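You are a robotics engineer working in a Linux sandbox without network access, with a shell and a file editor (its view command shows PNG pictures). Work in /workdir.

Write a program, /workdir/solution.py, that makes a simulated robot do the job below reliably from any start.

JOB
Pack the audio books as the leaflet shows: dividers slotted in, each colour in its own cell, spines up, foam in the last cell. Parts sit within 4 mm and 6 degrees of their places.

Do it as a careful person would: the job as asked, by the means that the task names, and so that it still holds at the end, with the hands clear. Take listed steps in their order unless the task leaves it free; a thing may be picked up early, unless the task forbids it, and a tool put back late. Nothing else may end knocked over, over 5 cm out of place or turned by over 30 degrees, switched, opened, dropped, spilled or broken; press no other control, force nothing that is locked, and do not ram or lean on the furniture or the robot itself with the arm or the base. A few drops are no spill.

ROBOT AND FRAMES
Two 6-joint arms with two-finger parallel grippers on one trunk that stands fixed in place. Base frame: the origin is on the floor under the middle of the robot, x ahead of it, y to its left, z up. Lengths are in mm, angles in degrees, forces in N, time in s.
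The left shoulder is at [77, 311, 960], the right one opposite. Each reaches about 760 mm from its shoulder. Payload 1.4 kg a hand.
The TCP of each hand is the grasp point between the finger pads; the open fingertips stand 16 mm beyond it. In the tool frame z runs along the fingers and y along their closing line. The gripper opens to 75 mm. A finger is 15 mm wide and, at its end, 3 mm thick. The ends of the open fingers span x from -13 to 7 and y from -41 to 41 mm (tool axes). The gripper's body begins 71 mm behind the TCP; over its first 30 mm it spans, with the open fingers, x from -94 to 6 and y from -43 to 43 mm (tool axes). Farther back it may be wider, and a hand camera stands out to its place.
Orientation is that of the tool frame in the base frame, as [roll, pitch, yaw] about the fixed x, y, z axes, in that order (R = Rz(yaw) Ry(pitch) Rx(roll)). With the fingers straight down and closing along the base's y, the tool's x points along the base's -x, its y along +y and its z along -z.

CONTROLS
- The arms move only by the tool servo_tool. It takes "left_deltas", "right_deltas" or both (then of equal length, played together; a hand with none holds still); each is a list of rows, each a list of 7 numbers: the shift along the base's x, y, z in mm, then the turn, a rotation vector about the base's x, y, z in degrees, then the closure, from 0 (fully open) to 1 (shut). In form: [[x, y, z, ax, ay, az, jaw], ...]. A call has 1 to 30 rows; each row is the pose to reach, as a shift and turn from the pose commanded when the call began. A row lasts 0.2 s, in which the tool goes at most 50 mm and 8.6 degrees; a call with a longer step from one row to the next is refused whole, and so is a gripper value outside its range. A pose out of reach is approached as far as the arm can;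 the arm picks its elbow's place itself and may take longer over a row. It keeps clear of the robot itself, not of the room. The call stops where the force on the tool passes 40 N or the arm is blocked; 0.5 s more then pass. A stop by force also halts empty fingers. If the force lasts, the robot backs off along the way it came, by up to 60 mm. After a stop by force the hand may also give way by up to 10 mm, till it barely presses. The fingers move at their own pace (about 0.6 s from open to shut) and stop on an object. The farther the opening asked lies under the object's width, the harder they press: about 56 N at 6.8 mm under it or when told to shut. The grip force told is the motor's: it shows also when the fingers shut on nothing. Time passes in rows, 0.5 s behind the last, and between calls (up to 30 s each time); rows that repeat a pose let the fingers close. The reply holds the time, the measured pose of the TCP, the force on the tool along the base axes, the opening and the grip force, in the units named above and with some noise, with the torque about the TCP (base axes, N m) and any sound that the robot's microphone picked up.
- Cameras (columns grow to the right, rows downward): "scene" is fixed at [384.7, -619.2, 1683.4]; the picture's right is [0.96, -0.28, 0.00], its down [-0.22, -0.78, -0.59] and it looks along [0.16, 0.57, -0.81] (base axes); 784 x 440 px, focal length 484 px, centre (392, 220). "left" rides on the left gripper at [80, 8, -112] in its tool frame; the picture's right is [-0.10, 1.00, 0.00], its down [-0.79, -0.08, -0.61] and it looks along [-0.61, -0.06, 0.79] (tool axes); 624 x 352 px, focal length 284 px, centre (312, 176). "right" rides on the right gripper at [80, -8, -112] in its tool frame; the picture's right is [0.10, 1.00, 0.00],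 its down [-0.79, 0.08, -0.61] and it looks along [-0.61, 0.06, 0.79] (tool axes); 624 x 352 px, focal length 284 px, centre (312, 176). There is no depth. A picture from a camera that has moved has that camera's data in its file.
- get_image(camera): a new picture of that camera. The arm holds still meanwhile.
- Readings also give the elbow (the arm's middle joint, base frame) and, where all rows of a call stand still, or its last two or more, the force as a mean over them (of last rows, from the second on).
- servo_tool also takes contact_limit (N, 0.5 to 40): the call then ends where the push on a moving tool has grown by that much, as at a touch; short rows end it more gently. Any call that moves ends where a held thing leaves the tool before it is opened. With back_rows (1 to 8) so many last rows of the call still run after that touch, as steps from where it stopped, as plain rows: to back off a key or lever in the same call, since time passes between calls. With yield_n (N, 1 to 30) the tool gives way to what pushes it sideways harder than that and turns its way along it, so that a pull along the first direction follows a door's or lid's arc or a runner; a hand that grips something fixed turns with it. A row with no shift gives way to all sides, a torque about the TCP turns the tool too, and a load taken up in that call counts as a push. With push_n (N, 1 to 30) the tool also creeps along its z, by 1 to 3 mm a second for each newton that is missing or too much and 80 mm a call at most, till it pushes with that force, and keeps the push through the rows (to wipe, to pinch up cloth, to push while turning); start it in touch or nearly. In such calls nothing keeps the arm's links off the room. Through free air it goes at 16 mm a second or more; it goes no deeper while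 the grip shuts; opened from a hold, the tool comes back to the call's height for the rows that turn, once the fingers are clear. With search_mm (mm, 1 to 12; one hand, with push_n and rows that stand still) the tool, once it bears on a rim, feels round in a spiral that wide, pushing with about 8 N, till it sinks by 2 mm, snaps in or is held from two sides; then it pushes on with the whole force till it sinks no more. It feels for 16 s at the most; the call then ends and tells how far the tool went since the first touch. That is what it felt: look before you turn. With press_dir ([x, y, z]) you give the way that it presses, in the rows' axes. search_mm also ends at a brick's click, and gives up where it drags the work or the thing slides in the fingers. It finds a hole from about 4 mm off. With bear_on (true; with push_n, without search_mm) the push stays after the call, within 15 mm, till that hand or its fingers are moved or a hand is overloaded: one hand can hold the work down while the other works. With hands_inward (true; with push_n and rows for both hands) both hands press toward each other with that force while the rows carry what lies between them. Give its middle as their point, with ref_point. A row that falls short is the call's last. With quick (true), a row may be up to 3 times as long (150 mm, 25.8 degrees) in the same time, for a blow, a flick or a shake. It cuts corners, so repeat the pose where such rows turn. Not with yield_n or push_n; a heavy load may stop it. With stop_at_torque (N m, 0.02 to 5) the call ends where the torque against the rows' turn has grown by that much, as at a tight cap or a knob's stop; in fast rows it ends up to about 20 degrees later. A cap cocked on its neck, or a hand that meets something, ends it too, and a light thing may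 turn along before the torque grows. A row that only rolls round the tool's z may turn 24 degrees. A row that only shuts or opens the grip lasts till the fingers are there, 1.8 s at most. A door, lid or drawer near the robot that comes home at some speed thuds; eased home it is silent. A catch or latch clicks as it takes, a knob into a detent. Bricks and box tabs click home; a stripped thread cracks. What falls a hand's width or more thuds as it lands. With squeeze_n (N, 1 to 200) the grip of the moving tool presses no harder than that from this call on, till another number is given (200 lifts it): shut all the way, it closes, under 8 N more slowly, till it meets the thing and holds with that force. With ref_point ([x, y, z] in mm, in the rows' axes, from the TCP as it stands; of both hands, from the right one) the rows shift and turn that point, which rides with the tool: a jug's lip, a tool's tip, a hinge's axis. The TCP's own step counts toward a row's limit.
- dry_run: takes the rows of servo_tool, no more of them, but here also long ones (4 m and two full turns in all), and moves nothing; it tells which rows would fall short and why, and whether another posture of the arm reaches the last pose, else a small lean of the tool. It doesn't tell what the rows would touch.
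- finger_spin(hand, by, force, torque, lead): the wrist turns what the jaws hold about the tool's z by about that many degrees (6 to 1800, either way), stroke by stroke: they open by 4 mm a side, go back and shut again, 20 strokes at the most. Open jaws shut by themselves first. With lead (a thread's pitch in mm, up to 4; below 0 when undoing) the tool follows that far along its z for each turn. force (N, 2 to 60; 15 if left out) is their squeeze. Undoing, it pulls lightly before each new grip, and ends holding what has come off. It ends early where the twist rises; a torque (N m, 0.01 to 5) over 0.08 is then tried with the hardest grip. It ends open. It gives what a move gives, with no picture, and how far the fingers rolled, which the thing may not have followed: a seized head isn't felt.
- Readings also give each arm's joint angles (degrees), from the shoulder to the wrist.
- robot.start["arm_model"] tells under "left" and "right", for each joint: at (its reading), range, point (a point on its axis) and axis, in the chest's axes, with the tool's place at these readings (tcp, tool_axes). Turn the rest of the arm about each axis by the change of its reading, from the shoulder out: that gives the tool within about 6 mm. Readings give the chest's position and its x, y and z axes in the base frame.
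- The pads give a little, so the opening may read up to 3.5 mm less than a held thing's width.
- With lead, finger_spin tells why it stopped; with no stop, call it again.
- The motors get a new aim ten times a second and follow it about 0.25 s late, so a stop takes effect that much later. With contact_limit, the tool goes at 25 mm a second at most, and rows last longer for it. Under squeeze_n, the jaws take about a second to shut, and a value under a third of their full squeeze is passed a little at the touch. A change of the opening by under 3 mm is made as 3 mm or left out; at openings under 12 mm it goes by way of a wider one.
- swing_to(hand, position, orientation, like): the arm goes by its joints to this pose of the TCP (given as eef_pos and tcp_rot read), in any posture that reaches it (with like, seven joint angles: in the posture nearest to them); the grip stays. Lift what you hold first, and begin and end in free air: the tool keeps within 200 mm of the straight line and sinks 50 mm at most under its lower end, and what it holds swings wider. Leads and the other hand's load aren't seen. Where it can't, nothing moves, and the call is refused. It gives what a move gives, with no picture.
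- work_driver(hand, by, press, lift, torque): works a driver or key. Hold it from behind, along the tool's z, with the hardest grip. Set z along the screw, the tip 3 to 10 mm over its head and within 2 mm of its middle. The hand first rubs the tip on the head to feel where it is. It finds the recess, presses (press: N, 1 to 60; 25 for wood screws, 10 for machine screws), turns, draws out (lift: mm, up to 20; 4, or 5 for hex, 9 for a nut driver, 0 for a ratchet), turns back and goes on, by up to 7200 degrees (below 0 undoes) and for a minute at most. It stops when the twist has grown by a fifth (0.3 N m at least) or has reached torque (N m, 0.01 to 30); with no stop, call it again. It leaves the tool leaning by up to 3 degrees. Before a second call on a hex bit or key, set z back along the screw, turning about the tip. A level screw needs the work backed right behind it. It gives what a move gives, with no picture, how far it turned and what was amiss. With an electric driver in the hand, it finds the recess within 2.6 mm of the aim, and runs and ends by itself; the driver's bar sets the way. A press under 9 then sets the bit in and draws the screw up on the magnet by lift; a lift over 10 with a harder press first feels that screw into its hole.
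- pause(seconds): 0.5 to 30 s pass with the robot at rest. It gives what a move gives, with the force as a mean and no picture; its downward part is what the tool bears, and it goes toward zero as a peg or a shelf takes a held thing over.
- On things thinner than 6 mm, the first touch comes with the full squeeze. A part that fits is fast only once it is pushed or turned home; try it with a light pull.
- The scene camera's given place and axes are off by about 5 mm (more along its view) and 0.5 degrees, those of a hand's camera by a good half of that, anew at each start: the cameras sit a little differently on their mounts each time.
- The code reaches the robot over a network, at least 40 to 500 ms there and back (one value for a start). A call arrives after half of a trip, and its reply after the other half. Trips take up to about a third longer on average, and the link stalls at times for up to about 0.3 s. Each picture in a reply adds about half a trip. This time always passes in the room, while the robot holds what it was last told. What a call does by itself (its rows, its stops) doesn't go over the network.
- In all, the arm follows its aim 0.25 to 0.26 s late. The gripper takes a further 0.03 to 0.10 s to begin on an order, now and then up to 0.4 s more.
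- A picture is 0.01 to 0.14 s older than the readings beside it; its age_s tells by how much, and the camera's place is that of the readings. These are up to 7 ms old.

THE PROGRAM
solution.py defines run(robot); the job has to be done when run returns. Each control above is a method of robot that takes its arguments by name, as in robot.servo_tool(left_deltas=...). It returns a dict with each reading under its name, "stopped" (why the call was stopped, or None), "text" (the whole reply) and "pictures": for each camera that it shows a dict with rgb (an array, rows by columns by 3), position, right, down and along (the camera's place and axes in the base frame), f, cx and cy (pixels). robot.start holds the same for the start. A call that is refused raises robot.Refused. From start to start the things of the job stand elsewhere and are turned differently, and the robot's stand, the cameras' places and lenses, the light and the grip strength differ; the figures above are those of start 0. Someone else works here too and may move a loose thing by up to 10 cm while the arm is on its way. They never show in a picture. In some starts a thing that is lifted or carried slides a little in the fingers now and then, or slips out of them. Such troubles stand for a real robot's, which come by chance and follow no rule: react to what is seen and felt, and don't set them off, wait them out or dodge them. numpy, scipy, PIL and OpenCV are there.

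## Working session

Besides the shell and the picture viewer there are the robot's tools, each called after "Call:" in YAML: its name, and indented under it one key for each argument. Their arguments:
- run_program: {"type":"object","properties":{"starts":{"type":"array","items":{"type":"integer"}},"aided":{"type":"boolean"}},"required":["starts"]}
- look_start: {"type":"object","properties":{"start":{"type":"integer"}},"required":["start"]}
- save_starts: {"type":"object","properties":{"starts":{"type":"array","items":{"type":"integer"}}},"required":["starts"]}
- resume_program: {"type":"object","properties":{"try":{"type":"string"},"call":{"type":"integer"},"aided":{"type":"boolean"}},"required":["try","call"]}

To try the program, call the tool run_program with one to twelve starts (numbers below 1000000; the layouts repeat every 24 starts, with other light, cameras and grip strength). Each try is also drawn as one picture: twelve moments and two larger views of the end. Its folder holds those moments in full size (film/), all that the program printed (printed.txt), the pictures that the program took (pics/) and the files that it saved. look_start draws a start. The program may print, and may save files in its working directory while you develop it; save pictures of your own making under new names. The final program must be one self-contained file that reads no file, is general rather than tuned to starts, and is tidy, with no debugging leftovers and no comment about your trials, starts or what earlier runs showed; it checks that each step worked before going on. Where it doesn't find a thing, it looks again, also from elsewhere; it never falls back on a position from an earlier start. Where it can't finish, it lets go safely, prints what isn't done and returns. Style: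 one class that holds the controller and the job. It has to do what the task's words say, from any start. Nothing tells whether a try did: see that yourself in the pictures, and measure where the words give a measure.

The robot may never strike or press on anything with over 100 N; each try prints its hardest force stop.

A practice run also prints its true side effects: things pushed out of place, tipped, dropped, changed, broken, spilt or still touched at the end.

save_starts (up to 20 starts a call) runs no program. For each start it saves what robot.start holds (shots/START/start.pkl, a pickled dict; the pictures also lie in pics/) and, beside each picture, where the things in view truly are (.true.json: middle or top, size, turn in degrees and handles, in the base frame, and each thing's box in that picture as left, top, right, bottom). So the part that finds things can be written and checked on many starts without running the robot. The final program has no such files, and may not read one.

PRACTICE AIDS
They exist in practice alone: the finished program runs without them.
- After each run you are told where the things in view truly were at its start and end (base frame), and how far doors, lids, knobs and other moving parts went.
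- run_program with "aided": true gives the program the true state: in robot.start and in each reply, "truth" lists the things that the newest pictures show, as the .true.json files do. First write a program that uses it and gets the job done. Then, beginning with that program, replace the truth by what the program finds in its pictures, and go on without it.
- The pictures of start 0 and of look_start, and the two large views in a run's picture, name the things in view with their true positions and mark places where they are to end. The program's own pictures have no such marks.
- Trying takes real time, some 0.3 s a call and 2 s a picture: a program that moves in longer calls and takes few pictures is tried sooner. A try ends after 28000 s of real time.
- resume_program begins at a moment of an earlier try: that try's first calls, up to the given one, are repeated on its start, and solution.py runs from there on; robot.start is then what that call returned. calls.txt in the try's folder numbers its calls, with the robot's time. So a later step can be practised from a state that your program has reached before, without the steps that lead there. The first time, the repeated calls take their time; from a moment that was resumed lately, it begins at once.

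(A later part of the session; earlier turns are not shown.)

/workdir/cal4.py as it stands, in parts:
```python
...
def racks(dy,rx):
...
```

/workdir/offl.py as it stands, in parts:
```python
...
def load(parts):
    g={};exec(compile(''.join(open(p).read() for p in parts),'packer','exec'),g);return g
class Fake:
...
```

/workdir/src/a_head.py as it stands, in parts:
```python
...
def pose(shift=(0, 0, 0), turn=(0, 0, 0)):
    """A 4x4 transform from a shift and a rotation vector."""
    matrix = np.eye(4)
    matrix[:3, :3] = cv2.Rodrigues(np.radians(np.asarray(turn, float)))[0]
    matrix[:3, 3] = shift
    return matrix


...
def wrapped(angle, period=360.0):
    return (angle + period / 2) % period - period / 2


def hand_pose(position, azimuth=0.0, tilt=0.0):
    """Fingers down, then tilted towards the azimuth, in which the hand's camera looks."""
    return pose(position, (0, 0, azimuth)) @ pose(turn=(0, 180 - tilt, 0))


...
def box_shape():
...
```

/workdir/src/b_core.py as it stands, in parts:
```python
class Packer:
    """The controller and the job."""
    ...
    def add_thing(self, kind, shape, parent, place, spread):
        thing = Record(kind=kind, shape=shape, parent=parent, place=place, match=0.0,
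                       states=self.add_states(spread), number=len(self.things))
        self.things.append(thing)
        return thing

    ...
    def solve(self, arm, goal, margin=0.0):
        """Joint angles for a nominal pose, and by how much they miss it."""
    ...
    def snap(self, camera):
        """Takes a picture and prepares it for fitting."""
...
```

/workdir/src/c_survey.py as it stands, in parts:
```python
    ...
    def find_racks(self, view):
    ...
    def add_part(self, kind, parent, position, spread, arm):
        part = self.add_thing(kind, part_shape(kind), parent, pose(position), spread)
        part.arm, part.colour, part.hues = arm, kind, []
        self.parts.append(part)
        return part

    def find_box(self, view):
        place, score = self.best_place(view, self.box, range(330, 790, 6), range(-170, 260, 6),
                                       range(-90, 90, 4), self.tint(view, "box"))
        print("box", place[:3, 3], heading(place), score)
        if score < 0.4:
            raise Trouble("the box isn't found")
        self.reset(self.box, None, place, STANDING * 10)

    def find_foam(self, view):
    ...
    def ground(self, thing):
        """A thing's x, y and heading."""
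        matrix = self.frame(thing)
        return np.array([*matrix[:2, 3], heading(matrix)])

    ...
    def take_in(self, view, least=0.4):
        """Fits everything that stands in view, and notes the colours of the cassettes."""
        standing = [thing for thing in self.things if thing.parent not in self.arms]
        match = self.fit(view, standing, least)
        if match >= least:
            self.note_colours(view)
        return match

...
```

```bash
cd /workdir; cat src/e_job.py src/z_dev.py
```

```text
    # ------------------------------------------------------------ the survey

    def survey(self):
        """Finds everything in the scene picture, then lets each hand learn its errors on it."""
        view = self.overview()
        self.find_racks(view)
        self.box = self.add_thing("box", box_shape(), None, pose(), np.zeros(6))
        self.find_box(view)
        self.foam = self.add_part("foam", None, (0, 0, 0), np.zeros(6), None)
        self.find_foam(view)
        self.take_in(view, least=0.3)
        votes = {part: 0.0 for part in self.parts if part.kind == "cross"}
        for arm, rack in zip(self.arms, self.racks):
            self.park(self.other(arm))
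            x, y, _ = self.ground(rack)
            seen = 0
            for ahead, inward, height, azimuth, tilt in ((-115, 0, 250, 0, 0), (-90, 120, 200, -25, 8),
                                                         (-40, 190, 220, 15, 15), (0, 60, 210, 60, 20)):
                self.travel(arm, hand_pose((x + ahead, y - arm.side * inward, TABLE + height),
                                           -arm.side * azimuth, tilt), OPENING)
                view = self.snap(arm.camera)
                if self.take_in(view) >= 0.4:
                    seen += 1
                    for part in votes:
                        votes[part] += self.comb_evidence(view, part) if part.parent is rack else 0
            if seen < 2:
                raise Trouble(f"the {arm.name} hand's camera doesn't recognise the table")
        print(list(votes.values()))
        comb = max(votes, key=votes.get)
        comb.kind, comb.colour, comb.shape = "comb", "comb", part_shape("comb")
        self.sort_colours()

    # ------------------------------------------------------------ bringing the box within reach

    def work_place(self):
        """Between the racks, as near the robot and its middle as the room there allows."""
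        left, right = (self.ground(rack) for rack in self.racks)
        spare = RACK_HALF[1] + BOX_HALF[1] + 18
        return np.array([max((left[0] + right[0]) / 2 - 35, 410), np.clip(0, right[1] + spare, left[1] - spare), 0])

    def box_route(self, goal, obstacles):
        """A way for the box past the obstacles that takes it no farther out. Returns it and its least gap."""
        start = self.ground(self.box)
        start[2] = wrapped(start[2], 180)
        shares = np.sort(self.random.uniform(size=(4000, 2, 1)), axis=1)
        bends = start + shares * (goal - start) + self.random.normal(size=(4000, 2, 3)) * (35, 30, 15) * np.linspace(0, 1.3, 4000)[:, None, None]
        nodes = np.concatenate([np.broadcast_to(start, (4000, 1, 3)), bends, np.broadcast_to(goal, (4000, 1, 3))], axis=1)
        ways = np.concatenate([np.linspace(nodes[:, k], nodes[:, k + 1], 8, endpoint=False, axis=1) for k in range(3)]
                              + [nodes[:, 3:]], axis=1)
        gaps = np.min([clearance(ways, BOX_HALF, self.ground(thing), footprint(thing.shape)) for thing in obstacles], axis=0)
        turn = np.radians(ways[..., 2])
        extent = np.abs(np.cos(turn)) * BOX_HALF[0] + np.abs(np.sin(turn)) * BOX_HALF[1]
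        far, near = ways[..., 0] + extent, ways[..., 0] - extent
        beyond = np.maximum(far - np.maximum(far[:, :1], far[:, -1:] + 40), np.minimum(near[:, :1], near[:, -1:]) - near)
        lengths = np.linalg.norm(np.diff(ways, axis=1) * (1, 1, 2), axis=2)
        cost = np.sum((np.maximum(30 - gaps, 0) ** 2 / 50 + np.maximum(beyond, 0) ** 2 / 10 + 1)[:, 1:] * lengths, axis=1)
        best = cost.argmin()
        run = np.r_[0, np.cumsum(lengths[best])]
        marks = np.linspace(0, run[-1], int(run[-1] / 35) + 2)
        return np.transpose([np.interp(marks, run, column) for column in ways[best].T]), gaps[best, 1:].min()

    def wall_grip(self, poses):
        """The hand and its grip on a wall with which the box gets farthest along these poses."""
        middle = np.array(BOX_HALF) - (WALL + LINER) / 2
        spots = [(x, side * middle[1], 0) for x in (-75, -25, 25, 75) for side in (-1, 1)]
        spots += [(side * middle[0], y, 90) for y in (-58, -20, 20, 58) for side in (-1, 1)]
        options = []
        for arm, (x, y, way), back in itertools.product(self.arms, spots, (0, 180)):
            for tilt in (10, 20, 30, 38, 45):
                grip = hand_pose((x, y, RIM - 24 + finger_drop(tilt)), way + back, tilt)
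                if not self.reaches(arm, moved(poses[0] @ grip, (0, 0, 55))):
                    continue
                steps = len(list(itertools.takewhile(
                    lambda place: self.reaches(arm, moved(place @ grip, (0, 0, 25))), poses)))
                options.append((steps - tilt / 60 - np.hypot(x, y) / 100, steps, arm, grip))
        for _, steps, arm, grip in sorted(options, key=lambda option: -option[0])[:40]:
            hands = [place @ grip for place in poses[:steps]]
            if (steps > 1 and min(self.room_for(hand, 44, [self.box]) for hand in hands[::2] + hands[-1:]) > 6
                    and self.can_run(arm, [moved(hands[0], (0, 0, 55))] + hands + [moved(hands[-1], (0, 0, 55))])):
                return arm, grip, steps
        raise Trouble("no wall of the box can be gripped")

    def bring_box(self):
        goal = self.work_place()
        for _ in range(6):
            place = self.frame(self.box)
            if abs(heading(place)) > 90:
                self.reset(self.box, None, place @ pose(turn=(0, 0, 180)), STANDING)
            if np.all(np.abs(self.ground(self.box) - goal) < (9, 9, 3)):
                return
            route, gap = self.box_route(goal, self.racks + [self.foam])
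            print("route", gap, route.round().tolist())
            poses = [pose((x, y, TABLE), (0, 0, yaw)) for x, y, yaw in route]
            arm, grip, steps = self.wall_grip(poses)
            print("wall grip", arm.name, twist(grip).round(), steps, len(poses))
            self.park(self.other(arm))
            self.slide_box(arm, grip, poses[:steps])
        raise Trouble("the box can't be brought within reach")

    def slide_box(self, arm, grip, poses):
        self.travel(arm, moved(poses[0] @ grip, (0, 0, 55)), 44)
        self.take_in(self.snap(arm.camera))
        self.settle(arm, moved(self.frame(self.box) @ grip, (0, 0, 38)))
        self.creep(arm, self.frame(self.box) @ grip, (6, 6, 4))
        self.set_jaws(arm, 0, squeeze_n=200)
        if abs(arm.width - WALL - LINER) < 4:
            self.attach(self.box, arm)
            grip = inverse(self.box.place)
            for place in poses[1:]:
                self.creep(arm, place @ grip, 4, apply(self.box.place, (0, 0, 0)), 1 if place is not poses[-1] else 5, pace=10)
            x, y, yaw = self.ground(self.box)
            self.reset(self.box, None, pose((x, y, TABLE), (0, 0, yaw)), STANDING * 7)
            self.drive(arm, [moved(arm.command, offset(arm.command, arm.reading)[:3] * (0.6, 0.6, 0))])
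        self.set_jaws(arm, 44)
        self.shift(arm, (0, 0, 60), pace=15)
        x, y, _ = self.ground(self.box)
        self.travel(arm, hand_pose((x - 90, y + arm.side * 40, TABLE + 215), -arm.side * 10, 12), OPENING)
        self.fit(self.snap(arm.camera), [self.box])

    def label_is_near(self):
        """Whether the grey label is on the wall that faces the robot."""
        arm = self.arms[0]
        self.stand_by(self.other(arm))
        x, y, yaw = self.ground(self.box)
        self.travel(arm, hand_pose((x - 120, y + 20, TABLE + 170), yaw, 8), OPENING)
        view = self.snap(arm.camera)
        self.fit(view, [self.box])
        shades = []
        for ys in (np.linspace(-35, 35, 15), np.r_[-80:-58:3, 58:80:3]):
            points = [(-BOX_HALF[0], y, z) for y in ys for z in range(26, 40, 3)]
            column, row = np.rint(project(view, apply(self.relative(self.box, arm.camera), points))).astype(int).T
            shades.append(np.median(hue(view.rgb[row, column]).sum(1)))
        print("label", shades)
        return shades[0] < shades[1] - 0.25

    # ------------------------------------------------------------ taking parts

    def choose_grip(self, arm, part, goal):
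        """The most upright grip, in the part's frame, with which the hand reaches both ends of the way."""
        length, _, height = SIZES[part.kind]
        spots = {"comb": ((-62, 8), (-62, 15), (-62, 25)),
                 "cross": ((-68, 8), (-68, 15), (-72, 22), (-78, 30))}.get(
                     part.kind, ((0, 5), (-5, 12), (-12, 18), (-20, 24), (-28, 29), (-34, 33), (-38, 38)))
        for along, tilt in spots:
            grip = hand_pose((along, 0, height - BITE + finger_drop(tilt)), 0, tilt)
            places = [self.frame(part), self.frame(self.box) @ goal]
            if all(self.reaches(arm, moved(place @ grip, (0, 0, CRUISE - place[2, 3]))) for place in places):
                return grip
        raise Trouble(f"the {part.colour} {part.kind} is out of reach")

    def pick(self, arm, part, grip):
        thickness = SIZES[part.kind][1]
        self.travel(arm, moved(self.frame(part) @ grip, (0, 0, 55)), thickness + 22)
        view = self.snap(arm.camera)
        self.loosen(part, (0.5, 0.3, 0.1, 0.3, 0.1, 0.2))
        self.fit(view, self.family(part.parent) if part.parent else [part])
        print("pick", part.colour, part.match)
        hand = self.frame(part) @ grip
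        self.settle(arm, moved(hand, (0, 0, BITE + 10)), 2.0)
        print(self.creep(arm, hand, (3, 3, 2)))
        self.set_jaws(arm, 0, squeeze_n=12 if part.kind == "foam" else 200)
        if not thickness - 6 < arm.width < thickness + 3 or arm.width < 1:
            raise Trouble(f"missed {arm.width}")
        self.attach(part, arm)
        in_hand = inverse(part.place)
        tilt = np.degrees(np.arctan2(in_hand[0, 2], -in_hand[2, 2]))
        self.reset(part, arm, inverse(hand_pose(in_hand[:3, 3] * (1, 0, 1), 0, tilt)),
                   (0.7, 0.25, 0.7, 0.3, 0.5, 0.2), axes=[1, 3, 5])
        self.shift(arm, (0, 0, 30), pace=10)

    # ------------------------------------------------------------ putting parts in

    def hand_for(self, part, place):
        """The hand's pose that brings the part it holds to this place in the box."""
        return self.frame(self.box) @ place @ self.relative(part.parent, part)

    def watch(self, part, both=True, slide=2.0):
        """Measures the box and the part in the hand from the side, and with the hand's own camera."""
        arm = part.parent
        self.loosen(part, np.array([1, 0.02, 1, 0.03, 0.8, 0.03]) * slide, self.relative(arm, part)[:3, 3])
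        self.loosen(self.box, STANDING * 0.5)
        for camera in (self.other(arm).camera, arm.camera)[:1 + both]:
            view = self.snap(camera)
            self.fit(view, self.family(self.box), 0.35)
            self.fit(view, [part], 0.35)
        print("   in box", twist(self.relative(part, self.box)).round(1), "in hand", twist(self.relative(arm, part)).round(1))

    def lower_corners(self, part):
        """The near and the far end of a part's lower edge, in the box's frame."""
        half = SIZES[part.kind][0] / 2
        return apply(self.relative(part, self.box), [(-half, 0, 0), (half, 0, 0)])

    def wiggle(self, arm, point, shift, turn, sink):
        """Circles and turns about a point of the hand, wider and wider, while sinking."""
        centre, aims = apply(arm.command, point), []
        for k in range(1, 25):
            size, angle = min(k / 16, (24 - k) / 4, 1), k * np.pi / 3
            step = (size * shift * np.cos(angle), size * shift * np.sin(angle), -sink * min(k / 8, 1))
            aims.append(pose(centre + step, (0, 0, size * turn * np.sin(k * np.pi / 2))) @ pose(-centre) @ arm.command)
        self.drive(arm, aims)

    def slot_in(self, arm, part, goal):
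        """Sets the near corner of a divider into its groove, then the far one, and slides it down."""
        half = SIZES[part.kind][0] / 2
        slant = np.degrees(8.5 / half)

        def hand(height, slant, inward):
            return self.hand_for(part, goal @ pose((inward - half, 0, RIM - FLOOR + height), (0, -slant, 0))
                                 @ pose((half, 0, 0)))

        def corner(end):
            return apply(self.relative(part, arm), (end * half, 0, 0))

        self.travel(arm, hand(25, slant, 1.2))
        for _ in range(6):
            self.settle(arm, hand(14, slant, 1.2))
            self.watch(part)
            print(" settled", self.settle(arm, hand(3.5, slant, 1.2), 0.5, corner(-1)), self.lower_corners(part).round(1).tolist())
            self.shift(arm, (0, 0, -11), pace=3)
            print(" lowered", self.lower_corners(part).round(1).tolist())
            if self.lower_corners(part)[0, 2] > RIM - 3:
                self.wiggle(arm, corner(-1), 5, 0, 2)
                print(" wiggled", self.lower_corners(part).round(1).tolist())
            self.watch(part, slide=0.7)
            print(" seen", self.lower_corners(part).round(1).tolist())
            if self.lower_corners(part)[0, 2] < RIM - 2.5:
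                self.creep(arm, hand(-9, 0, -1.5), 1, tries=1, pace=2)
                print(" levelled", self.lower_corners(part).round(1).tolist())
                for _ in range(3):
                    self.watch(part, both=False)
                    print(" seen", self.lower_corners(part).round(1).tolist())
                    if self.lower_corners(part)[:, 2].max() < RIM - 3:
                        break
                    self.wiggle(arm, corner(-1), 1.5, 1.8, 1)
                    self.creep(arm, hand(-9, 0, -1.5), 1, tries=1, pace=2)
                else:
                    self.shift(arm, (0, 0, 25))
                    continue
                for _ in range(4):
                    left = self.creep(arm, hand(FLOOR - RIM + 1, 0, 0), 2, tries=1)
                    print(" down", left, self.lower_corners(part).round(1).tolist())
                    if left[2] < 3:
                        break
                    self.wiggle(arm, corner(-1), 4, 1, 0)
                    if self.lower_corners(part)[0, 2] < FLOOR + 3:
                        break
                return
            self.shift(arm, (0, 0, 25))
        raise Trouble(f"the {part.kind} divider doesn't go into its grooves")

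    def set_in(self, arm, part, goal, first):
        """Lowers a cassette or the foam into its cell. The first of a pair is set against the cell's side."""
        entry = goal @ pose((0, -np.sign(goal[1, 3] - part.cell[1]) * 5 * first, 0))
        beside = part.kind == "foam" or not first
        top = SIZES["cassette"][2] if beside else RIM - FLOOR
        release = BITE + 3 if beside else 2

        def hand(place, height):
            return self.hand_for(part, place @ pose((0, 0, height)))

        bottom = self.relative(part, arm)[:3, 3]
        self.travel(arm, hand(entry, SIZES["cassette"][2] + 20))
        for _ in range(6):
            self.settle(arm, hand(entry, SIZES["cassette"][2] + 14))
            self.watch(part)
            print(" settled", self.settle(arm, hand(entry, top + 4), 0.8 if beside else 1.2, bottom), self.lower_corners(part).round(1).tolist())
            self.shift(arm, (0, 0, RIM - 13 - self.lower_corners(part)[:, 2].mean()), pace=4)
            print(" lowered", self.lower_corners(part).round(1).tolist())
            if self.lower_corners(part)[:, 2].max() > RIM - 5:
                self.wiggle(arm, bottom, 4, 1, 0)
                print(" wiggled", self.lower_corners(part).round(1).tolist())
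            self.watch(part, both=False)
            if self.lower_corners(part)[:, 2].max() < RIM - 4:
                print(" down", self.creep(arm, hand(goal, release), (3, 0.8, 2) if first else (4, 4, 2), bottom), self.lower_corners(part).round(1).tolist())
                return
            self.shift(arm, (0, 0, 50))
        raise Trouble(f"the {part.colour} {part.kind} doesn't go into its cell")

    def let_go(self, arm, part, goal):
        self.set_jaws(arm, SIZES[part.kind][1] + 13)
        self.reset(part, self.box, goal, (1.0, 0.8, 3, 1, 1.5, 0.4))
        self.shift(arm, (0, 0, 60), pace=12)
        self.loosen(self.box, STANDING * 0.5)
        for camera in (arm.camera, self.other(arm).camera):
            self.fit(self.snap(camera), self.family(self.box), 0.35)
        print("DONE", part.colour, part.match, twist(inverse(goal) @ self.relative(part, self.box)).round(1))

    def pack(self, part, goal, first=False):
        arm = part.arm or self.arms[0]
        self.stand_by(self.other(arm))
        self.pick(arm, part, self.choose_grip(arm, part, goal))
        if part.kind in ("comb", "cross"):
            self.slot_in(arm, part, goal)
        else:
            self.set_in(arm, part, goal, first)
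        self.let_go(arm, part, goal)

    def do_job(self):
        self.survey()
        self.bring_box()
        way = 1 if self.label_is_near() else -1
        comb = next(part for part in self.parts if part.kind == "comb")
        self.pack(comb, pose((0, 0, FLOOR), (0, 0, -90 * comb.arm.side)))
        crosses = sorted((part for part in self.parts if part.kind == "cross"), key=lambda part: -self.frame(part)[1, 3])
        for part, y in zip(crosses, (PITCH, 0, -PITCH)):
            self.pack(part, pose((0, y, FLOOR)))
        for row, x in ((BACK_ROW, 58), (FRONT_ROW, -58)):
            for colour, y in zip(row, (1.5, 0.5, -0.5, -1.5)):
                pair = [part for part in self.parts if part.colour == colour]
                for part, aside in zip(pair, (-10, 8.5) if len(pair) == 2 else (0,)):
                    part.cell = way * np.array([x, y * PITCH])
                    self.pack(part, pose((*part.cell + (0, way * aside), FLOOR)), first=aside < 0)

    def run(self):
        try:
            self.do_job()
        except Trouble as trouble:
            print("Not done:", trouble)
        for arm in self.arms:
            self.park(arm)


def run(robot):
    Packer(robot).run()


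# ---- dev hooks
import pickle,sys,types,time,os,traceback,gzip
np.set_printoptions(precision=2,suppress=True,linewidth=200)
_m=types.ModuleType('packer_rec');sys.modules['packer_rec']=_m;_m.Record=Record;Record.__module__='packer_rec'
_n=[0,0];_snap=Packer.snap;_fit=Packer.fit
def _snap2(self,camera):
    v=_snap(self,camera);_n[0]+=1;v.id=_n[0];return v
def _fit2(self,view,things,*a,**k):
    _n[1]+=1;st={k_:v for k_,v in self.__dict__.items() if k_!='robot'}
    vv=Record(**{k_:v for k_,v in view.__dict__.items() if k_ in('camera','focal','centre','id')})
    if not hasattr(view,'saved'):
        view.saved=1;cv2.imwrite(f'view{view.id:03d}.png',np.dstack([view.rgb[...,::-1].astype(np.uint8),255-view.hidden.astype(np.uint8)]))
    with gzip.open(f'fit{_n[1]:03d}.pkl','wb',1) as f: pickle.dump((st,vv,things,a,k),f)
    t=time.process_time();view.result=None;m=_fit(self,view,things,*a,**k);r=view.result
    print(f'      fit {_n[1]} view {view.id} {view.camera.name} {things[0].kind}x{len(things)} m={m:.2f}',
          f'n={len(r.gaps)} z={np.linalg.norm(r.guess):.1f}' if r is not None and hasattr(r,'gaps') else '',f't={time.process_time()-t:.1f}')
    return m
Packer.snap=_snap2;Packer.fit=_fit2
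class _Tap:
    def __init__(s,r): s.r=r;s.start=r.start;s.Refused=r.Refused;s.n=0
    def __getattr__(s,name):
        def call(**k):
            rep=getattr(s.r,name)(**k);s.n+=1
            if name=='servo_tool':
                odd=[l for l in rep['text'].split('\n') if not l.startswith(('clock','left_','right_','chest')) and 'allow a turn' not in l]
                if odd or rep['stopped']: print('   !! call',s.n,rep['clock'],rep['stopped'],' | '.join(odd)[:300])
            return rep
        return call
def run(robot):
    with open('log.txt','w',buffering=1) as f:
        old=sys.stdout;sys.stdout=f
        try: Packer(_Tap(robot)).run()
        except Exception: traceback.print_exc(file=f)
        finally: sys.stdout=old
```

```bash
cd /workdir; sed -n 36,135p src/b_core.py
```

```text
    def sensitivity(self, thing, known):
        """How a frame moves, along its own axes, with each state; known is a cache."""
        if thing is None:
            return np.zeros((6, len(self.mean)))
        if id(thing) not in known:
            back = inverse(self.frame(thing))
            rows = self.carried(back @ self.frame(thing.parent), self.sensitivity(thing.parent, known))
            if thing.kind == "arm":
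                for state in thing.states:
                    mean = self.mean.copy()
                    mean[state] += 0.1
                    rows[:, state] = twist(back @ self.frame(thing, mean)) / 0.1
            else:
                rows[:, thing.states] = np.eye(6)
            known[id(thing)] = rows
        return known[id(thing)]

    @staticmethod
    def carried(matrix, rows):
        """Small motions of a frame, seen in another frame in which the first has this pose."""
        turn = matrix[:3, :3] @ rows[3:]
        return np.vstack([matrix[:3, :3] @ rows[:3] + np.cross(matrix[:3, 3], np.radians(turn).T).T, turn])

    def relative(self, thing, base, mean=None):
        return inverse(self.frame(base, mean)) @ self.frame(thing, mean)

    def relative_sensitivity(self, thing, base, known):
        return (self.sensitivity(thing, known)
                - self.carried(self.relative(base, thing), self.sensitivity(base, known)))

    def attach(self, thing, parent):
        """From now on the thing rides with this parent."""
        change = np.eye(len(self.mean))
        change[thing.states] = self.relative_sensitivity(thing, parent, {})
        self.covariance = change @ self.covariance @ change.T
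        thing.place, thing.parent = self.relative(thing, parent), parent
        self.mean[thing.states] = 0

    def loosen(self, thing, spread, pivot=(0, 0, 0)):
        """Allows for an unseen shift of a thing and a turn about this point of it."""
        noise = self.carried(pose(pivot), np.diag(np.asarray(spread, float)))
        self.covariance[np.ix_(thing.states, thing.states)] += noise @ noise.T

    def reset(self, thing, parent, place, spread, axes=slice(None)):
        """Gives a thing a new place and forgets what was known about these axes of it."""
        thing.parent, thing.place = parent, place
        self.mean[thing.states] = 0
        self.covariance[thing.states[axes]] = 0
        self.covariance[:, thing.states[axes]] = 0
        self.loosen(thing, spread)

    # ------------------------------------------------------------ the arms

    # Spread of an arm's errors: joint zeros, joint gains, sag under gravity, shift and
    # lean of its base, and a remainder at the hand that changes with the posture.
    ARM_SPREAD = np.r_[[1, 1, 1, 3, 3, 3], [0.25] * 6, [0.4] * 3, [8, 8, 8, 0.3, 0.3],
                       [0.7] * 3, [0.15] * 3]

    def make_arm(self, name, side):
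        start = self.robot.start
        model = start["arm_model"][name]
        chest = np.eye(4)
        chest[:3, :3], chest[:3, 3] = np.transpose(start["chest axes"]), start["chest position"]
        home = np.eye(4)
        home[:3, :3], home[:3, 3] = np.transpose(model["tool_axes"]), model["tcp"]
        limits = np.array(model["range"])
        joints = np.flatnonzero(limits[:, 1] > limits[:, 0])
        axes = np.array(model["axis"])[joints] @ chest[:3, :3].T
        arm = Record(kind="arm", name=name, side=side, parent=None, joints=joints,
                     limits=limits[joints], zero=np.array(model["at"])[joints], home=chest @ home,
                     pivots=apply(chest, np.array(model["point"])[joints]),
                     axes=axes / np.linalg.norm(axes, axis=1)[:, None],
                     states=self.add_states(self.ARM_SPREAD), lag=np.zeros(6))
        self.take_reading(arm, start)
        arm.command, arm.opening, arm.seen_at = arm.reading, arm.width, arm.angles
        arm.camera = self.make_camera(name, arm, [2.5, 2.5, 2.5, 0.3, 0.3, 0.3])
        return arm

    @staticmethod
    def take_reading(arm, reply):
        arm.reading = np.eye(4)
        arm.reading[:3, :3] = Rotation.from_euler("xyz", reply[arm.name + "_tcp_rot"], degrees=True).as_matrix()
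        arm.reading[:3, 3] = reply[arm.name + "_eef_pos"]
        arm.angles = np.array(reply[arm.name + "_joint angles"])[arm.joints]
        arm.width = reply[arm.name + "_gripper_width"]

    @staticmethod
    def chain(arm, angles):
        """The hand's nominal pose and the joints' pivots and axes at these angles."""
        matrix, pivots, axes = np.eye(4), np.empty((6, 3)), np.empty((6, 3))
        for k, angle in enumerate(angles - arm.zero):
            pivots[k], axes[k] = apply(matrix, arm.pivots[k]), matrix[:3, :3] @ arm.axes[k]
            step = pose(turn=arm.axes[k] * angle)
            step[:3, 3] = arm.pivots[k] - step[:3, :3] @ arm.pivots[k]
            matrix = matrix @ step
        return matrix @ arm.home, pivots, axes

    def true_pose(self, arm, angles, reading, error):
        nominal, pivots, axes = self.chain(arm, angles)
```

```bash
cd /workdir; grep -v '^      fit' runs/008_start32/log.txt | cut -c1-200 | grep -E 'DONE|!!|pick|Not|route|wall|label|rack|box \[|foam' | grep -v 'in box'; echo; grep -v '^      fit' runs/008_start24/log.txt | cut -c1-200 | grep -E 'DONE|!!|Not|route|wall|label|rack|foam'; python3 -c "
from PIL import Image
im=Image.open('runs/008_start24/film.png');print(im.size)"
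```

```text
rack [400. 330. 740.] 0.42052163124423136
rack [ 408. -266.  740.] 0.4441271072068034
box [600.  22. 740.] -6.000000000000001 0.6804551668241621
foam [605. 210. 740.] 40.0 0.9286039774417877
route 47.70984142528195 [[595.0, 21.0, -6.0], [565.0, 18.0, -5.0], [534.0, 14.0, -4.0], [503.0, 11.0, -3.0], [472.0, 7.0, -2.0], [441.0, 4.0, -1.0], [410.0, 0.0, 0.0]]
wall grip left [-25.  85.  50.   0. 160.   0.] 7 7
label [np.float32(0.1017828), np.float32(0.5575706)]
pick comb 0.5530459736641996
DONE comb 0.8444790594285866 [-0.4  0.9  0.4  1.8  0.3 -0.1]
pick cross 0.5976971795294744
DONE cross 0.7374339523344925 [-1.3 -0.7  1.5 -2.9 -0.  -0.2]
pick cross 0.7766913148942887
DONE cross 0.6787069934578897 [-0.5 -0.1  2.7 -0.4 -0.1  0.4]
pick cross 0.7927368543590652
DONE cross 0.6673893696489179 [-1.  -0.6  2.9 -0.7  0.4  0.1]
pick red 0.6586407000665643
DONE red 0.8157417305553534 [ 0.  -0.5  0.2  0.1 -0.4 -0.1]
pick red 0.7276273565631646
   !! call 180 288.5 stopped in row 5 (right hand): the held thing left the tool; the commanded pose is now the measured one stopped in row 5 (right hand): the held thing left the tool; the commanded 
DONE red 0.42060673802689247 [ 0.4 -0.7  3.7  1.2 -1.2 -0. ]
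pick yellow 0.6588614821036434
   !! call 205 334.2 None left hand out of reach, approached as far as the arm can: row 3 (row 3: joint 4 at its end (1 is at the shoulder); short by 6.0 mm and 1.0 degrees)
DONE yellow 0.7437253617746175 [ 0.4  0.7  0.4 -0.1 -0.1  0.2]
pick yellow 0.7055147432628827
DONE yellow 0.7359418604628712 [ 0.6 -0.5 -0.6  0.8 -0.7  0.2]
pick blue 0.8333302167612995
   !! call 259 422.7 None left hand out of reach, approached as far as the arm can: row 1 (row 1: the arm can't take that pose from this posture; short by 9.0 mm and 1.0 degrees)
DONE blue 0.6668391524521303 [ 0.3  0.3 -0.4 -0.  -1.8 -0.1]
pick blue 0.6427526892204202
DONE blue 0.7063175958329418 [ 1.9 -0.7 -1.3  0.5 -1.3 -0. ]
pick white 0.4360260856556965
   !! call 304 494.8 None left hand out of reach, approached as far as the arm can: row 1 (row 1: the arm can't take that pose from this posture; short by 5.0 mm and 3.0 degrees)
DONE white 0.677672437131258 [-0.3  0.9  0.2 -0.7  0.8  0.2]
pick white 0.6224731228923076
DONE white 0.5559276590567843 [-0.3  0.2  0.2 -0.  -0.4  0.1]
pick green 0.6751168202730573
DONE green 0.8387672683535066 [-0.4  0.2  0.1  0.1 -0.1  0.2]
pick green 0.687644578257226
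DONE green 0.7881858556564304 [ 1.3  0.  -1.6  0.3 -0.9  0.2]
pick orange 0.8053893104218329
DONE orange 0.7810667438685629 [-0.4 -0.2 -0.1 -0.6 -0.8  0. ]
pick orange 0.7647827501342853
DONE orange 0.5127731211217021 [-1.1 -0.1  1.1 -0.6  0.1 -0.1]
pick purple 0.5163918306999149
DONE purple 0.8124557880560512 [ 0.3  0.9 -0.6 -1.  -1.1  0.3]
pick purple 0.5919461925517706
   !! call 462 746.3 stopped in row 5 (left hand): the held thing left the tool; the commanded pose is now the measured one stopped in row 5 (left hand): the held thing left the tool; the commanded po
DONE purple 0.7354060988812746 [ 0.2  0.1  3.1 -0.5 -0.3  0. ]
pick foam 0.5841590777645537
Not done: missed 25.3

rack [444. 310. 740.] 0.4363321167468203
rack [ 444. -278.  740.] 0.5216907284821498
foam [680. 215. 740.] 40.0 0.9269591297339648
route 56.28052661992352 [[620.0, 21.0, -6.0], [590.0, 18.0, -5.0], [560.0, 15.0, -4.0], [530.0, 12.0, -3.0], [500.0, 9.0, -3.0], [470.0, 6.0, -2.0], [440.0, 3.0, -1.0], [410.0, 0.0, 0.0]]
wall grip left [-119.   20.   50.  122.  122.  -11.] 8 8
label [np.float32(0.3117795), np.float32(0.6931472)]
DONE comb 0.8805173000986858 [-0.2  1.2  0.   1.3  0.3  0. ]
DONE cross 0.7714625398430589 [-0.9 -0.7  0.9 -0.2 -0.2  0.1]
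DONE cross 0.6014784291699083 [-1.1 -0.4  1.8  1.1  0.6 -0.1]
DONE cross 0.6763355048947794 [-0.6 -0.1  1.8  1.1  0.  -0.2]
DONE red 0.8587804368156223 [-1.1 -0.5  0.  -0.5  0.4  0.2]
DONE red 0.6302495325009829 [-1.3 -0.6  1.4  0.9  0.6  0.1]
DONE yellow 0.9250454394848204 [ 0.6 -0.5 -0.1 -0.1 -0.   0.1]
DONE yellow 0.7939389525155777 [-0.1  0.3 -0.8  0.5 -0.2  0.1]
DONE blue 0.8139938445797578 [0.1 0.1 0.1 0.6 0.4 0.1]
DONE blue 0.5849521127950454 [ 0.4 -0.2  2.3  0.2 -0.1 -0.1]
DONE white 0.5828330505471241 [-1.5  0.6  0.8 -0.8 -2.1  0.3]
DONE white 0.4855132443079833 [ 0.7  0.5 -0.8 -1.  -0.1  0.1]
DONE green 0.7843471308239205 [ 0.5  0.2  0.6 -0.5 -0.1  0.4]
DONE green 0.7122046440630802 [ 2.7  0.1 -1.1  0.5 -0.3  0. ]
DONE orange 0.8032156653545109 [ 0.1 -0.8 -1.1 -0.  -0.5 -0.1]
DONE orange 0.6019383028319097 [-0.1  0.3  1.1 -1.   1.1 -0.1]
DONE purple 0.8051632426533609 [ 0.3  0.2  0.9 -0.1 -0.4 -0.2]
DONE purple 0.8475799289052927 [ 0.7 -0.1 -0.2  0.1  0.5 -0.2]
Not done: the foam foam is out of reach
(1280, 1000)
```

View /workdir/runs/008_start32/film.png

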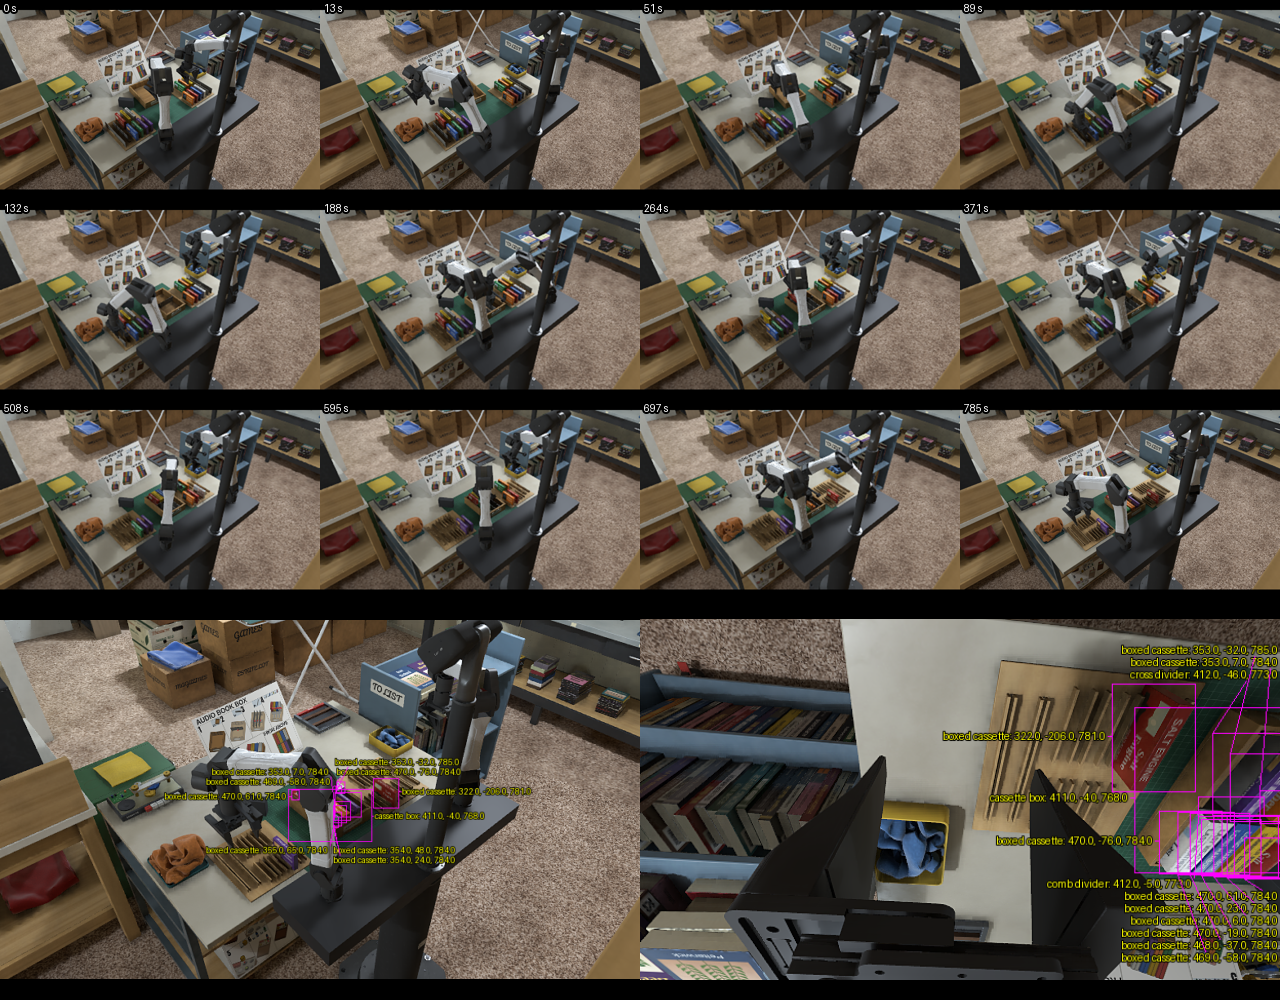

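```bash
cd /workdir; ls shots; cat offl.py; cat t5.py; python3 - <<'E'
import json,glob
for s in range(24):
    seen={}
    for f in glob.glob(f'shots/{s}/**/*.true.json',recursive=True):
        d=json.load(open(f))
        for t in (d if isinstance(d,list) else d.get('things',[])):
            if 'foam' in t.get('name','') : seen=t
    print(s,{k:v for k,v in seen.items() if k!='box'})
E
```

```text
0
1
10
11
12
13
14
15
16
17
18
19
2
20
21
22
23
3
4
5
6
7
8
9
import sys,pickle,cv2,numpy as np,glob,time
np.set_printoptions(precision=2,suppress=True,linewidth=200)
def load(parts):
    g={};exec(compile(''.join(open(p).read() for p in parts),'packer','exec'),g);return g
class Fake:
    def __init__(s,d): s.start=d['start'];s.d=d
    def get_image(s,camera): return s.next
def feed(P,i):
    c,r,rr=P.robot.d['log'][i]
    r=dict(r,pictures={k:dict(v,rgb=cv2.imdecode(v['rgb'],1)) for k,v in r['pictures'].items()});P.robot.next=r
    for a in P.arms: P.take_reading(a,rr)
    return P.snap({'scene':P.scene,'left':P.arms[0].camera,'right':P.arms[1].camera}[c])
def draw(g,P,view,things=None,sc=2):
    im=cv2.resize(view.rgb.astype(np.uint8)[...,::-1],None,fx=sc,fy=sc,interpolation=cv2.INTER_CUBIC)
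    cs,_=cv2.findContours(cv2.resize(view.hidden.astype(np.uint8),None,fx=sc,fy=sc),cv2.RETR_LIST,cv2.CHAIN_APPROX_SIMPLE);cv2.drawContours(im,cs,-1,(255,255,0),1)
    things=things or P.things;e=P.visible_edges(view,things,P.mean)
    if len(e.point):
        px,n,_,_=P.edge_geometry(view,things,e,P.mean);gap,cl=g['nearest_edges'](view.features,px,n,1.2);ok=cl*np.exp(-.5*(gap/.6)**2)>.4
        for p,o in zip(px,ok): cv2.circle(im,tuple(((p+0.5)*sc*4-2).round().astype(int)),3,(0,255,0) if o else(255,0,255),-1,cv2.LINE_AA,2)
    return im
from offl import *
import json
g=load(['src/a_head.py','src/b_core.py','src/c_survey.py']);globals().update(g);ims=[]
def startview(P,n):
    j=json.load(open(f'runs/007_start{n}/pics/000_scene.json'));j['rgb']=cv2.imread(f'runs/007_start{n}/pics/000_scene.png')[...,::-1]
    P.robot.next=dict(pictures=dict(scene=j));return P.snap(P.scene)
for n in (map(int,sys.argv[1:]) if sys.argv[1:] else range(24,36)):
    d=pickle.load(open(f'runs/007_start{n}/log.pkl','rb'));P=Packer(Fake(d));t=time.time();print('==',n,d['rx'],d['dy'],d['start']['truth'][0]['centre'],d['start']['truth'][0]['yaw'])
    w=startview(P,n);v=feed(P,0);fresh=w.hidden&~v.hidden;w.rgb[fresh]=v.rgb[fresh];w.hidden[fresh]=False;prepared(w)
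    try:
        P.find_racks(w);P.box=P.add_thing('box',box_shape(),None,pose(),np.zeros(6));P.find_box(w)
        P.foam=P.add_part('foam',None,(0,0,0),np.zeros(6),None);P.find_foam(w)
    except Trouble as e: print(e);continue
    ms=[P.take_in(w,.3)];ii=[cv2.resize(draw(g,P,w),(936,528))]
    for i in range(1,9):
        v=feed(P,i);ms.append(P.take_in(v));ii.append(cv2.resize(draw(g,P,v),(936,528)))
    cv2.imwrite(f'v/s{n}.png',np.vstack([np.hstack(ii[i:i+2]) for i in(0,2,4,6)]))
    print(np.array(ms,float),round(time.time()-t,1));print(P.ground(P.box),P.ground(P.racks[0]),P.ground(P.racks[1]),P.ground(P.foam))
    try: P.sort_colours();print(' '.join(p.colour[:3] for p in P.parts))
    except Trouble as e: print(e)
0 {}
1 {}
2 {}
3 {}
4 {}
5 {}
6 {}
7 {}
8 {}
9 {}
10 {}
11 {}
12 {}
13 {}
14 {}
15 {}
16 {}
17 {}
18 {}
19 {}
20 {}
21 {}
22 {}
23 {}
```

```bash
cd /workdir; export OMP_NUM_THREADS=1 OPENBLAS_NUM_THREADS=1; ls shots/0 shots/0/*; cat > t6.py <<'E'
from offl import *
import json
g=load(['src/a_head.py','src/b_core.py','src/c_survey.py']);globals().update(g)
import io,contextlib
for n in range(24):
    st=pickle.load(open(f'shots/{n}/start.pkl','rb'))
    R=Fake(dict(start=st));R.next=st;P=Packer(R);w=P.snap(P.scene)
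    try:
      with contextlib.redirect_stdout(io.StringIO()):
        P.find_racks(w);P.box=P.add_thing('box',box_shape(),None,pose(),np.zeros(6));P.find_box(w)
        P.foam=P.add_part('foam',None,(0,0,0),np.zeros(6),None);P.find_foam(w)
    except Trouble as e: print(n,e);continue
    m=P.take_in(w,.3);f=P.ground(P.foam);s=1 if f[1]>0 else -1
    d=f[:2]-(60,300*s);print(n,round(m,2),'box',P.ground(P.box).round(),'racks',P.ground(P.racks[0])[:2].round(),'foam',f.round(),'r',round(np.hypot(*d)),'off',round(wrapped(f[2]-np.degrees(np.arctan2(d[1],d[0])),180)),flush=True)
E
python3 t6.py
```

```text
shots/0/start.pkl

shots/0:
pics
start.pkl

shots/0/pics:
000_left.json
000_left.png
000_left.true.json
000_right.json
000_right.png
000_right.true.json
000_scene.json
000_scene.png
000_scene.true.json
0 0.7 box [619.  22.  -6.] racks [441. 322.] foam [679. 229.  42.] r 623 off 48
1 0.74 box [685.  -2.   3.] racks [479. 325.] foam [731. 215.  85.] r 677 off -88
2 0.72 box [586.  63.   3.] racks [483. 373.] foam [436. 205.   7.] r 388 off 21
3 0.71 box [622.  49. -11.] racks [494. 327.] foam [ 720. -128.  -12.] r 682 off -26
4 0.71 box [613.  62.  12.] racks [441. 381.] foam [528. 225. -11.] r 474 off -2
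5 0.61 box [638.  58. -19.] racks [496. 372.] foam [448. 222.  -8.] r 396 off 3
6 0.66 box [592.  37. -16.] racks [504. 318.] foam [455. 209.  -5.] r 405 off 8
7 0.57 box [643.  97.   1.] racks [491. 381.] foam [736. 277.  83.] r 676 off 85
8 0.59 box [602.  21.  -8.] racks [397. 331.] foam [600. 212.  41.] r 547 off 50
9 0.74 box [651.  36.  -3.] racks [498. 328.] foam [654. 194.  29.] r 603 off 39
10 0.75 box [635.  46.  -1.] racks [493. 371.] foam [718. 294.  68.] r 658 off 69
11 0.71 box [601.  31.  -9.] racks [399. 367.] foam [605. 263.  83.] r 546 off 87
12 the right rack isn't found
13 0.66 box [613.  93.   3.] racks [487. 379.] foam [554. 273.   1.] r 494 off 4
14 0.66 box [615.  31. -62.] racks [443. 328.] foam [642. 252. -46.] r 584 off -42
15 the box isn't found
16 0.73 box [611.  44.   3.] racks [488. 376.] foam [716. 252. -42.] r 658 off -38
17 0.61 box [629.  35.  77.] racks [494. 336.] foam [559. 230.   0.] r 504 off 8
18 0.51 box [593.  13. -10.] racks [617. 132.] foam [629. 216. -12.] r 575 off -3
19 the box isn't found
20 0.73 box [618.  54.  -1.] racks [503. 379.] foam [717. 246. -89.] r 660 off -84
21 0.65 box [604.  67. -78.] racks [492. 376.] foam [716. 296.  45.] r 656 off 45
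22 0.68 box [661.  37.  70.] racks [512. 325.] foam [580. 233.   5.] r 524 off 12
23 0.71 box [671.  81.  13.] racks [495. 387.] foam [703. 289. -76.] r 643 off -75
```

```bash
cd /workdir; export OMP_NUM_THREADS=1 OPENBLAS_NUM_THREADS=1; cat > t7.py <<'E'
from offl import *
g=load(['src/a_head.py','src/b_core.py','src/c_survey.py']);globals().update(g)
st=pickle.load(open(f'shots/1/start.pkl','rb'))
R=Fake(dict(start=st));R.next=st;P=Packer(R);a=P.arms[0]
print(a.limits.T);print(a.zero);print(a.pivots);print(a.axes);print(a.home)
for roll in (0,90,-90):
  for t in (40,45,50,55,60,65,70):
    out=[]
    for em in (28,12,3):
      best=None
      for r in range(600,760,2):
        goal=hand_pose((60+r,300,785),0,t)@pose(turn=(0,0,roll))
        ang,miss=P.solve(a,goal,1.0)
        if miss<1 and ang[2]>em: best=(r,ang.round())
      out.append(best)
    print(roll,t,[b and b[0] for b in out],out[1] and out[1][1])
E
python3 t7.py; python3 top.py 2>&1 | tail -3; cat top.py | head -30
```

```text
[[-148.  -88.    2.  -88.    2. -118.]
 [ 173.  118.  175.   88.  178.  118.]]
[-32.54   5.23 101.24  73.59  90.5  -32.49]
[[  60.12  300.08  919.2 ]
 [  77.02  310.77  960.1 ]
 [  97.33  323.76 1223.  ]
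 [ 309.78  459.18 1211.1 ]
 [ 342.99  480.36 1137.  ]
 [ 309.48  459.38 1101.8 ]]
[[ 0.    0.   -1.  ]
 [-0.54  0.84  0.  ]
 [-0.54  0.84  0.  ]
 [-0.54  0.84  0.  ]
 [ 0.84  0.54 -0.  ]
 [ 0.01 -0.01  1.  ]]
[[ -1.    -0.    -0.01 264.68]
 [ -0.     1.     0.01 460.29]
 [  0.01   0.01  -1.   971.  ]
 [  0.     0.     0.     1.  ]]
0 40 [650, 656, 656] [-0. 86. 14. 40. 90.  0.]
0 45 [670, 676, 676] [-0. 87. 14. 34. 90.  0.]
0 50 [688, 692, 692] [-0. 87. 16. 26. 90.  0.]
0 55 [704, 708, 708] [-0. 89. 16. 20. 90.  0.]
0 60 [718, 722, 722] [-0. 90. 18. 12. 90.  0.]
0 65 [730, 734, 734] [-0. 91. 19.  5. 90.  0.]
0 70 [740, 744, 744] [-0. 93. 19. -2. 90. -0.]
90 40 [684, 690, 690] [  4.  89.  14.  37.  93. -87.]
90 45 [700, 706, 706] [  4.  91.  14.  30.  93. -87.]
90 50 [714, 718, 718] [  4.  90.  19.  21.  93. -87.]
90 55 [726, 730, 730] [  4.  92.  18.  15.  93. -88.]
90 60 [734, 740, 740] [  4.  95.  15.  10.  94. -88.]
90 65 [742, 748, 748] [  4.  98.  14.   3.  94. -88.]
90 70 [748, 752, 752] [  4.  99.  17.  -6.  94. -89.]
-90 40 [684, 690, 690] [-4. 89. 14. 37. 87. 87.]
-90 45 [700, 704, 704] [-4. 88. 19. 28. 87. 87.]
-90 50 [714, 718, 718] [-4. 90. 18. 22. 87. 87.]
-90 55 [726, 730, 730] [-4. 92. 17. 15. 87. 88.]
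-90 60 [734, 740, 740] [-4. 96. 14. 10. 86. 88.]
-90 65 [742, 748, 748] [-4. 98. 14.  3. 86. 88.]
-90 70 [748, 752, 752] [-4. 99. 17. -6. 86. 89.]
    return _nx.concatenate(arrs, 0, dtype=dtype, casting=casting)
           ~~~~~~~~~~~~~~~^^^^^^^^^^^^^^^^^^^^^^^^^^^^^^^^^^^^^^^
ValueError: need at least one array to concatenate
import sys,pickle,cv2,numpy as np
from vis import *
ims=[]
for n in map(int,sys.argv[1:]):
    s=pickle.load(open(f'shots/{n}/start.pkl','rb'));v=view(s['pictures']['scene'])
    xs=np.arange(920,180,-2.4);ys=np.arange(520,-440,-2.4);X,Y=np.meshgrid(xs,ys,indexing='ij')
    uv,_=project(v,np.stack([X,Y,X*0+745],-1));im=cv2.remap(v.rgb[...,::-1],uv[...,0].astype(np.float32),uv[...,1].astype(np.float32),cv2.INTER_LINEAR)
    for x in range(200,901,100): cv2.putText(im,str(x),(0,int((920-x)/2.4)),0,.3,(0,255,255));cv2.line(im,(20,int((920-x)/2.4)),(28,int((920-x)/2.4)),(0,255,255))
    for y in range(-400,501,100): cv2.line(im,(int((520-y)/2.4),300),(int((520-y)/2.4),308),(0,255,255) if y else(0,0,255))
    cv2.putText(im,str(n),(360,20),0,.7,(0,0,255),2);ims.append(im)
cv2.imwrite('v/m.png',np.vstack([np.hstack(ims[i:i+4]) for i in range(0,len(ims),4)]))
```

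```bash
cd /workdir; sed -n '200,208p;256,262p;300,307p' runs/008_start32/calls.txt | cut -c1-220; grep -n -B4 -A6 'call 205\|call 304' runs/008_start32/log.txt | cut -c1-170
```

```text
200 325.5 s servo_tool
201 327.5 s servo_tool
202 328.6 s servo_tool
203 330.2 s servo_tool
204 333.0 s servo_tool
205 334.2 s servo_tool
206 334.3 s get_image
207 334.7 s get_image
208 337.4 s servo_tool
256 416.8 s servo_tool
257 418.4 s servo_tool
258 421.9 s servo_tool
259 422.7 s servo_tool
260 422.8 s get_image
261 423.2 s get_image
262 425.5 s servo_tool
300 488.2 s servo_tool
301 489.4 s servo_tool
302 491.0 s servo_tool
303 494.0 s servo_tool
304 494.8 s servo_tool
305 494.9 s get_image
306 495.4 s get_image
307 498.3 s servo_tool
188-DONE red 0.42060673802689247 [ 0.4 -0.7  3.7  1.2 -1.2 -0. ]
189-      fit 115 view 61 left rackx7 m=0.53 n=608 z=2.7 t=0.1
190-pick yellow 0.6588614821036434
191-[-1.33  0.05 -1.83]
192:   !! call 205 334.2 None left hand out of reach, approached as far as the arm can: row 3 (row 3: joint 4 at its end (1 is at the shoulder); short by 6.0 mm and 1.0 d
193-      fit 116 view 62 right boxx7 m=0.66 n=822 z=2.0 t=0.1
194-      fit 117 view 62 right cassettex1 m=0.65 n=39 z=0.6 t=0.0
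195-      fit 118 view 63 left boxx7 m=0.53 n=497 z=3.2 t=0.1
196-      fit 119 view 63 left cassettex1 m=0.65 n=76 z=1.1 t=0.0
197-   in box [ 53.1  18.3 107.8  -0.8   0.7  -0.4] in hand [ -4.8  -0.4  70.3   0.  168.6   0.4]
198- settled True [[4.5, 15.1, 57.5], [113.5, 15.0, 57.2]]
--
258-DONE blue 0.7063175958329418 [ 1.9 -0.7 -1.3  0.5 -1.3 -0. ]
259-      fit 151 view 85 left rackx5 m=0.46 n=468 z=2.4 t=0.1
260-pick white 0.4360260856556965
261-[-0.3   0.32 -0.62]
262:   !! call 304 494.8 None left hand out of reach, approached as far as the arm can: row 1 (row 1: the arm can't take that pose from this posture; short by 5.0 mm and 
263-      fit 152 view 86 right boxx11 m=0.67 n=701 z=2.1 t=0.2
264-      fit 153 view 86 right cassettex1 m=0.81 n=53 z=1.4 t=0.1
265-      fit 154 view 87 left boxx11 m=0.55 n=458 z=4.1 t=0.1
266-      fit 155 view 87 left cassettex1 m=0.76 n=65 z=3.4 t=0.0
267-   in box [ 59.  -66.3 108.2  -1.1  -0.7  -0.5] in hand [-20.6  -0.4  71.5   0.1 155.9   0.4]
268- settled False [[-1.1, -62.7, 55.7], [107.9, -62.4, 54.5]]
```

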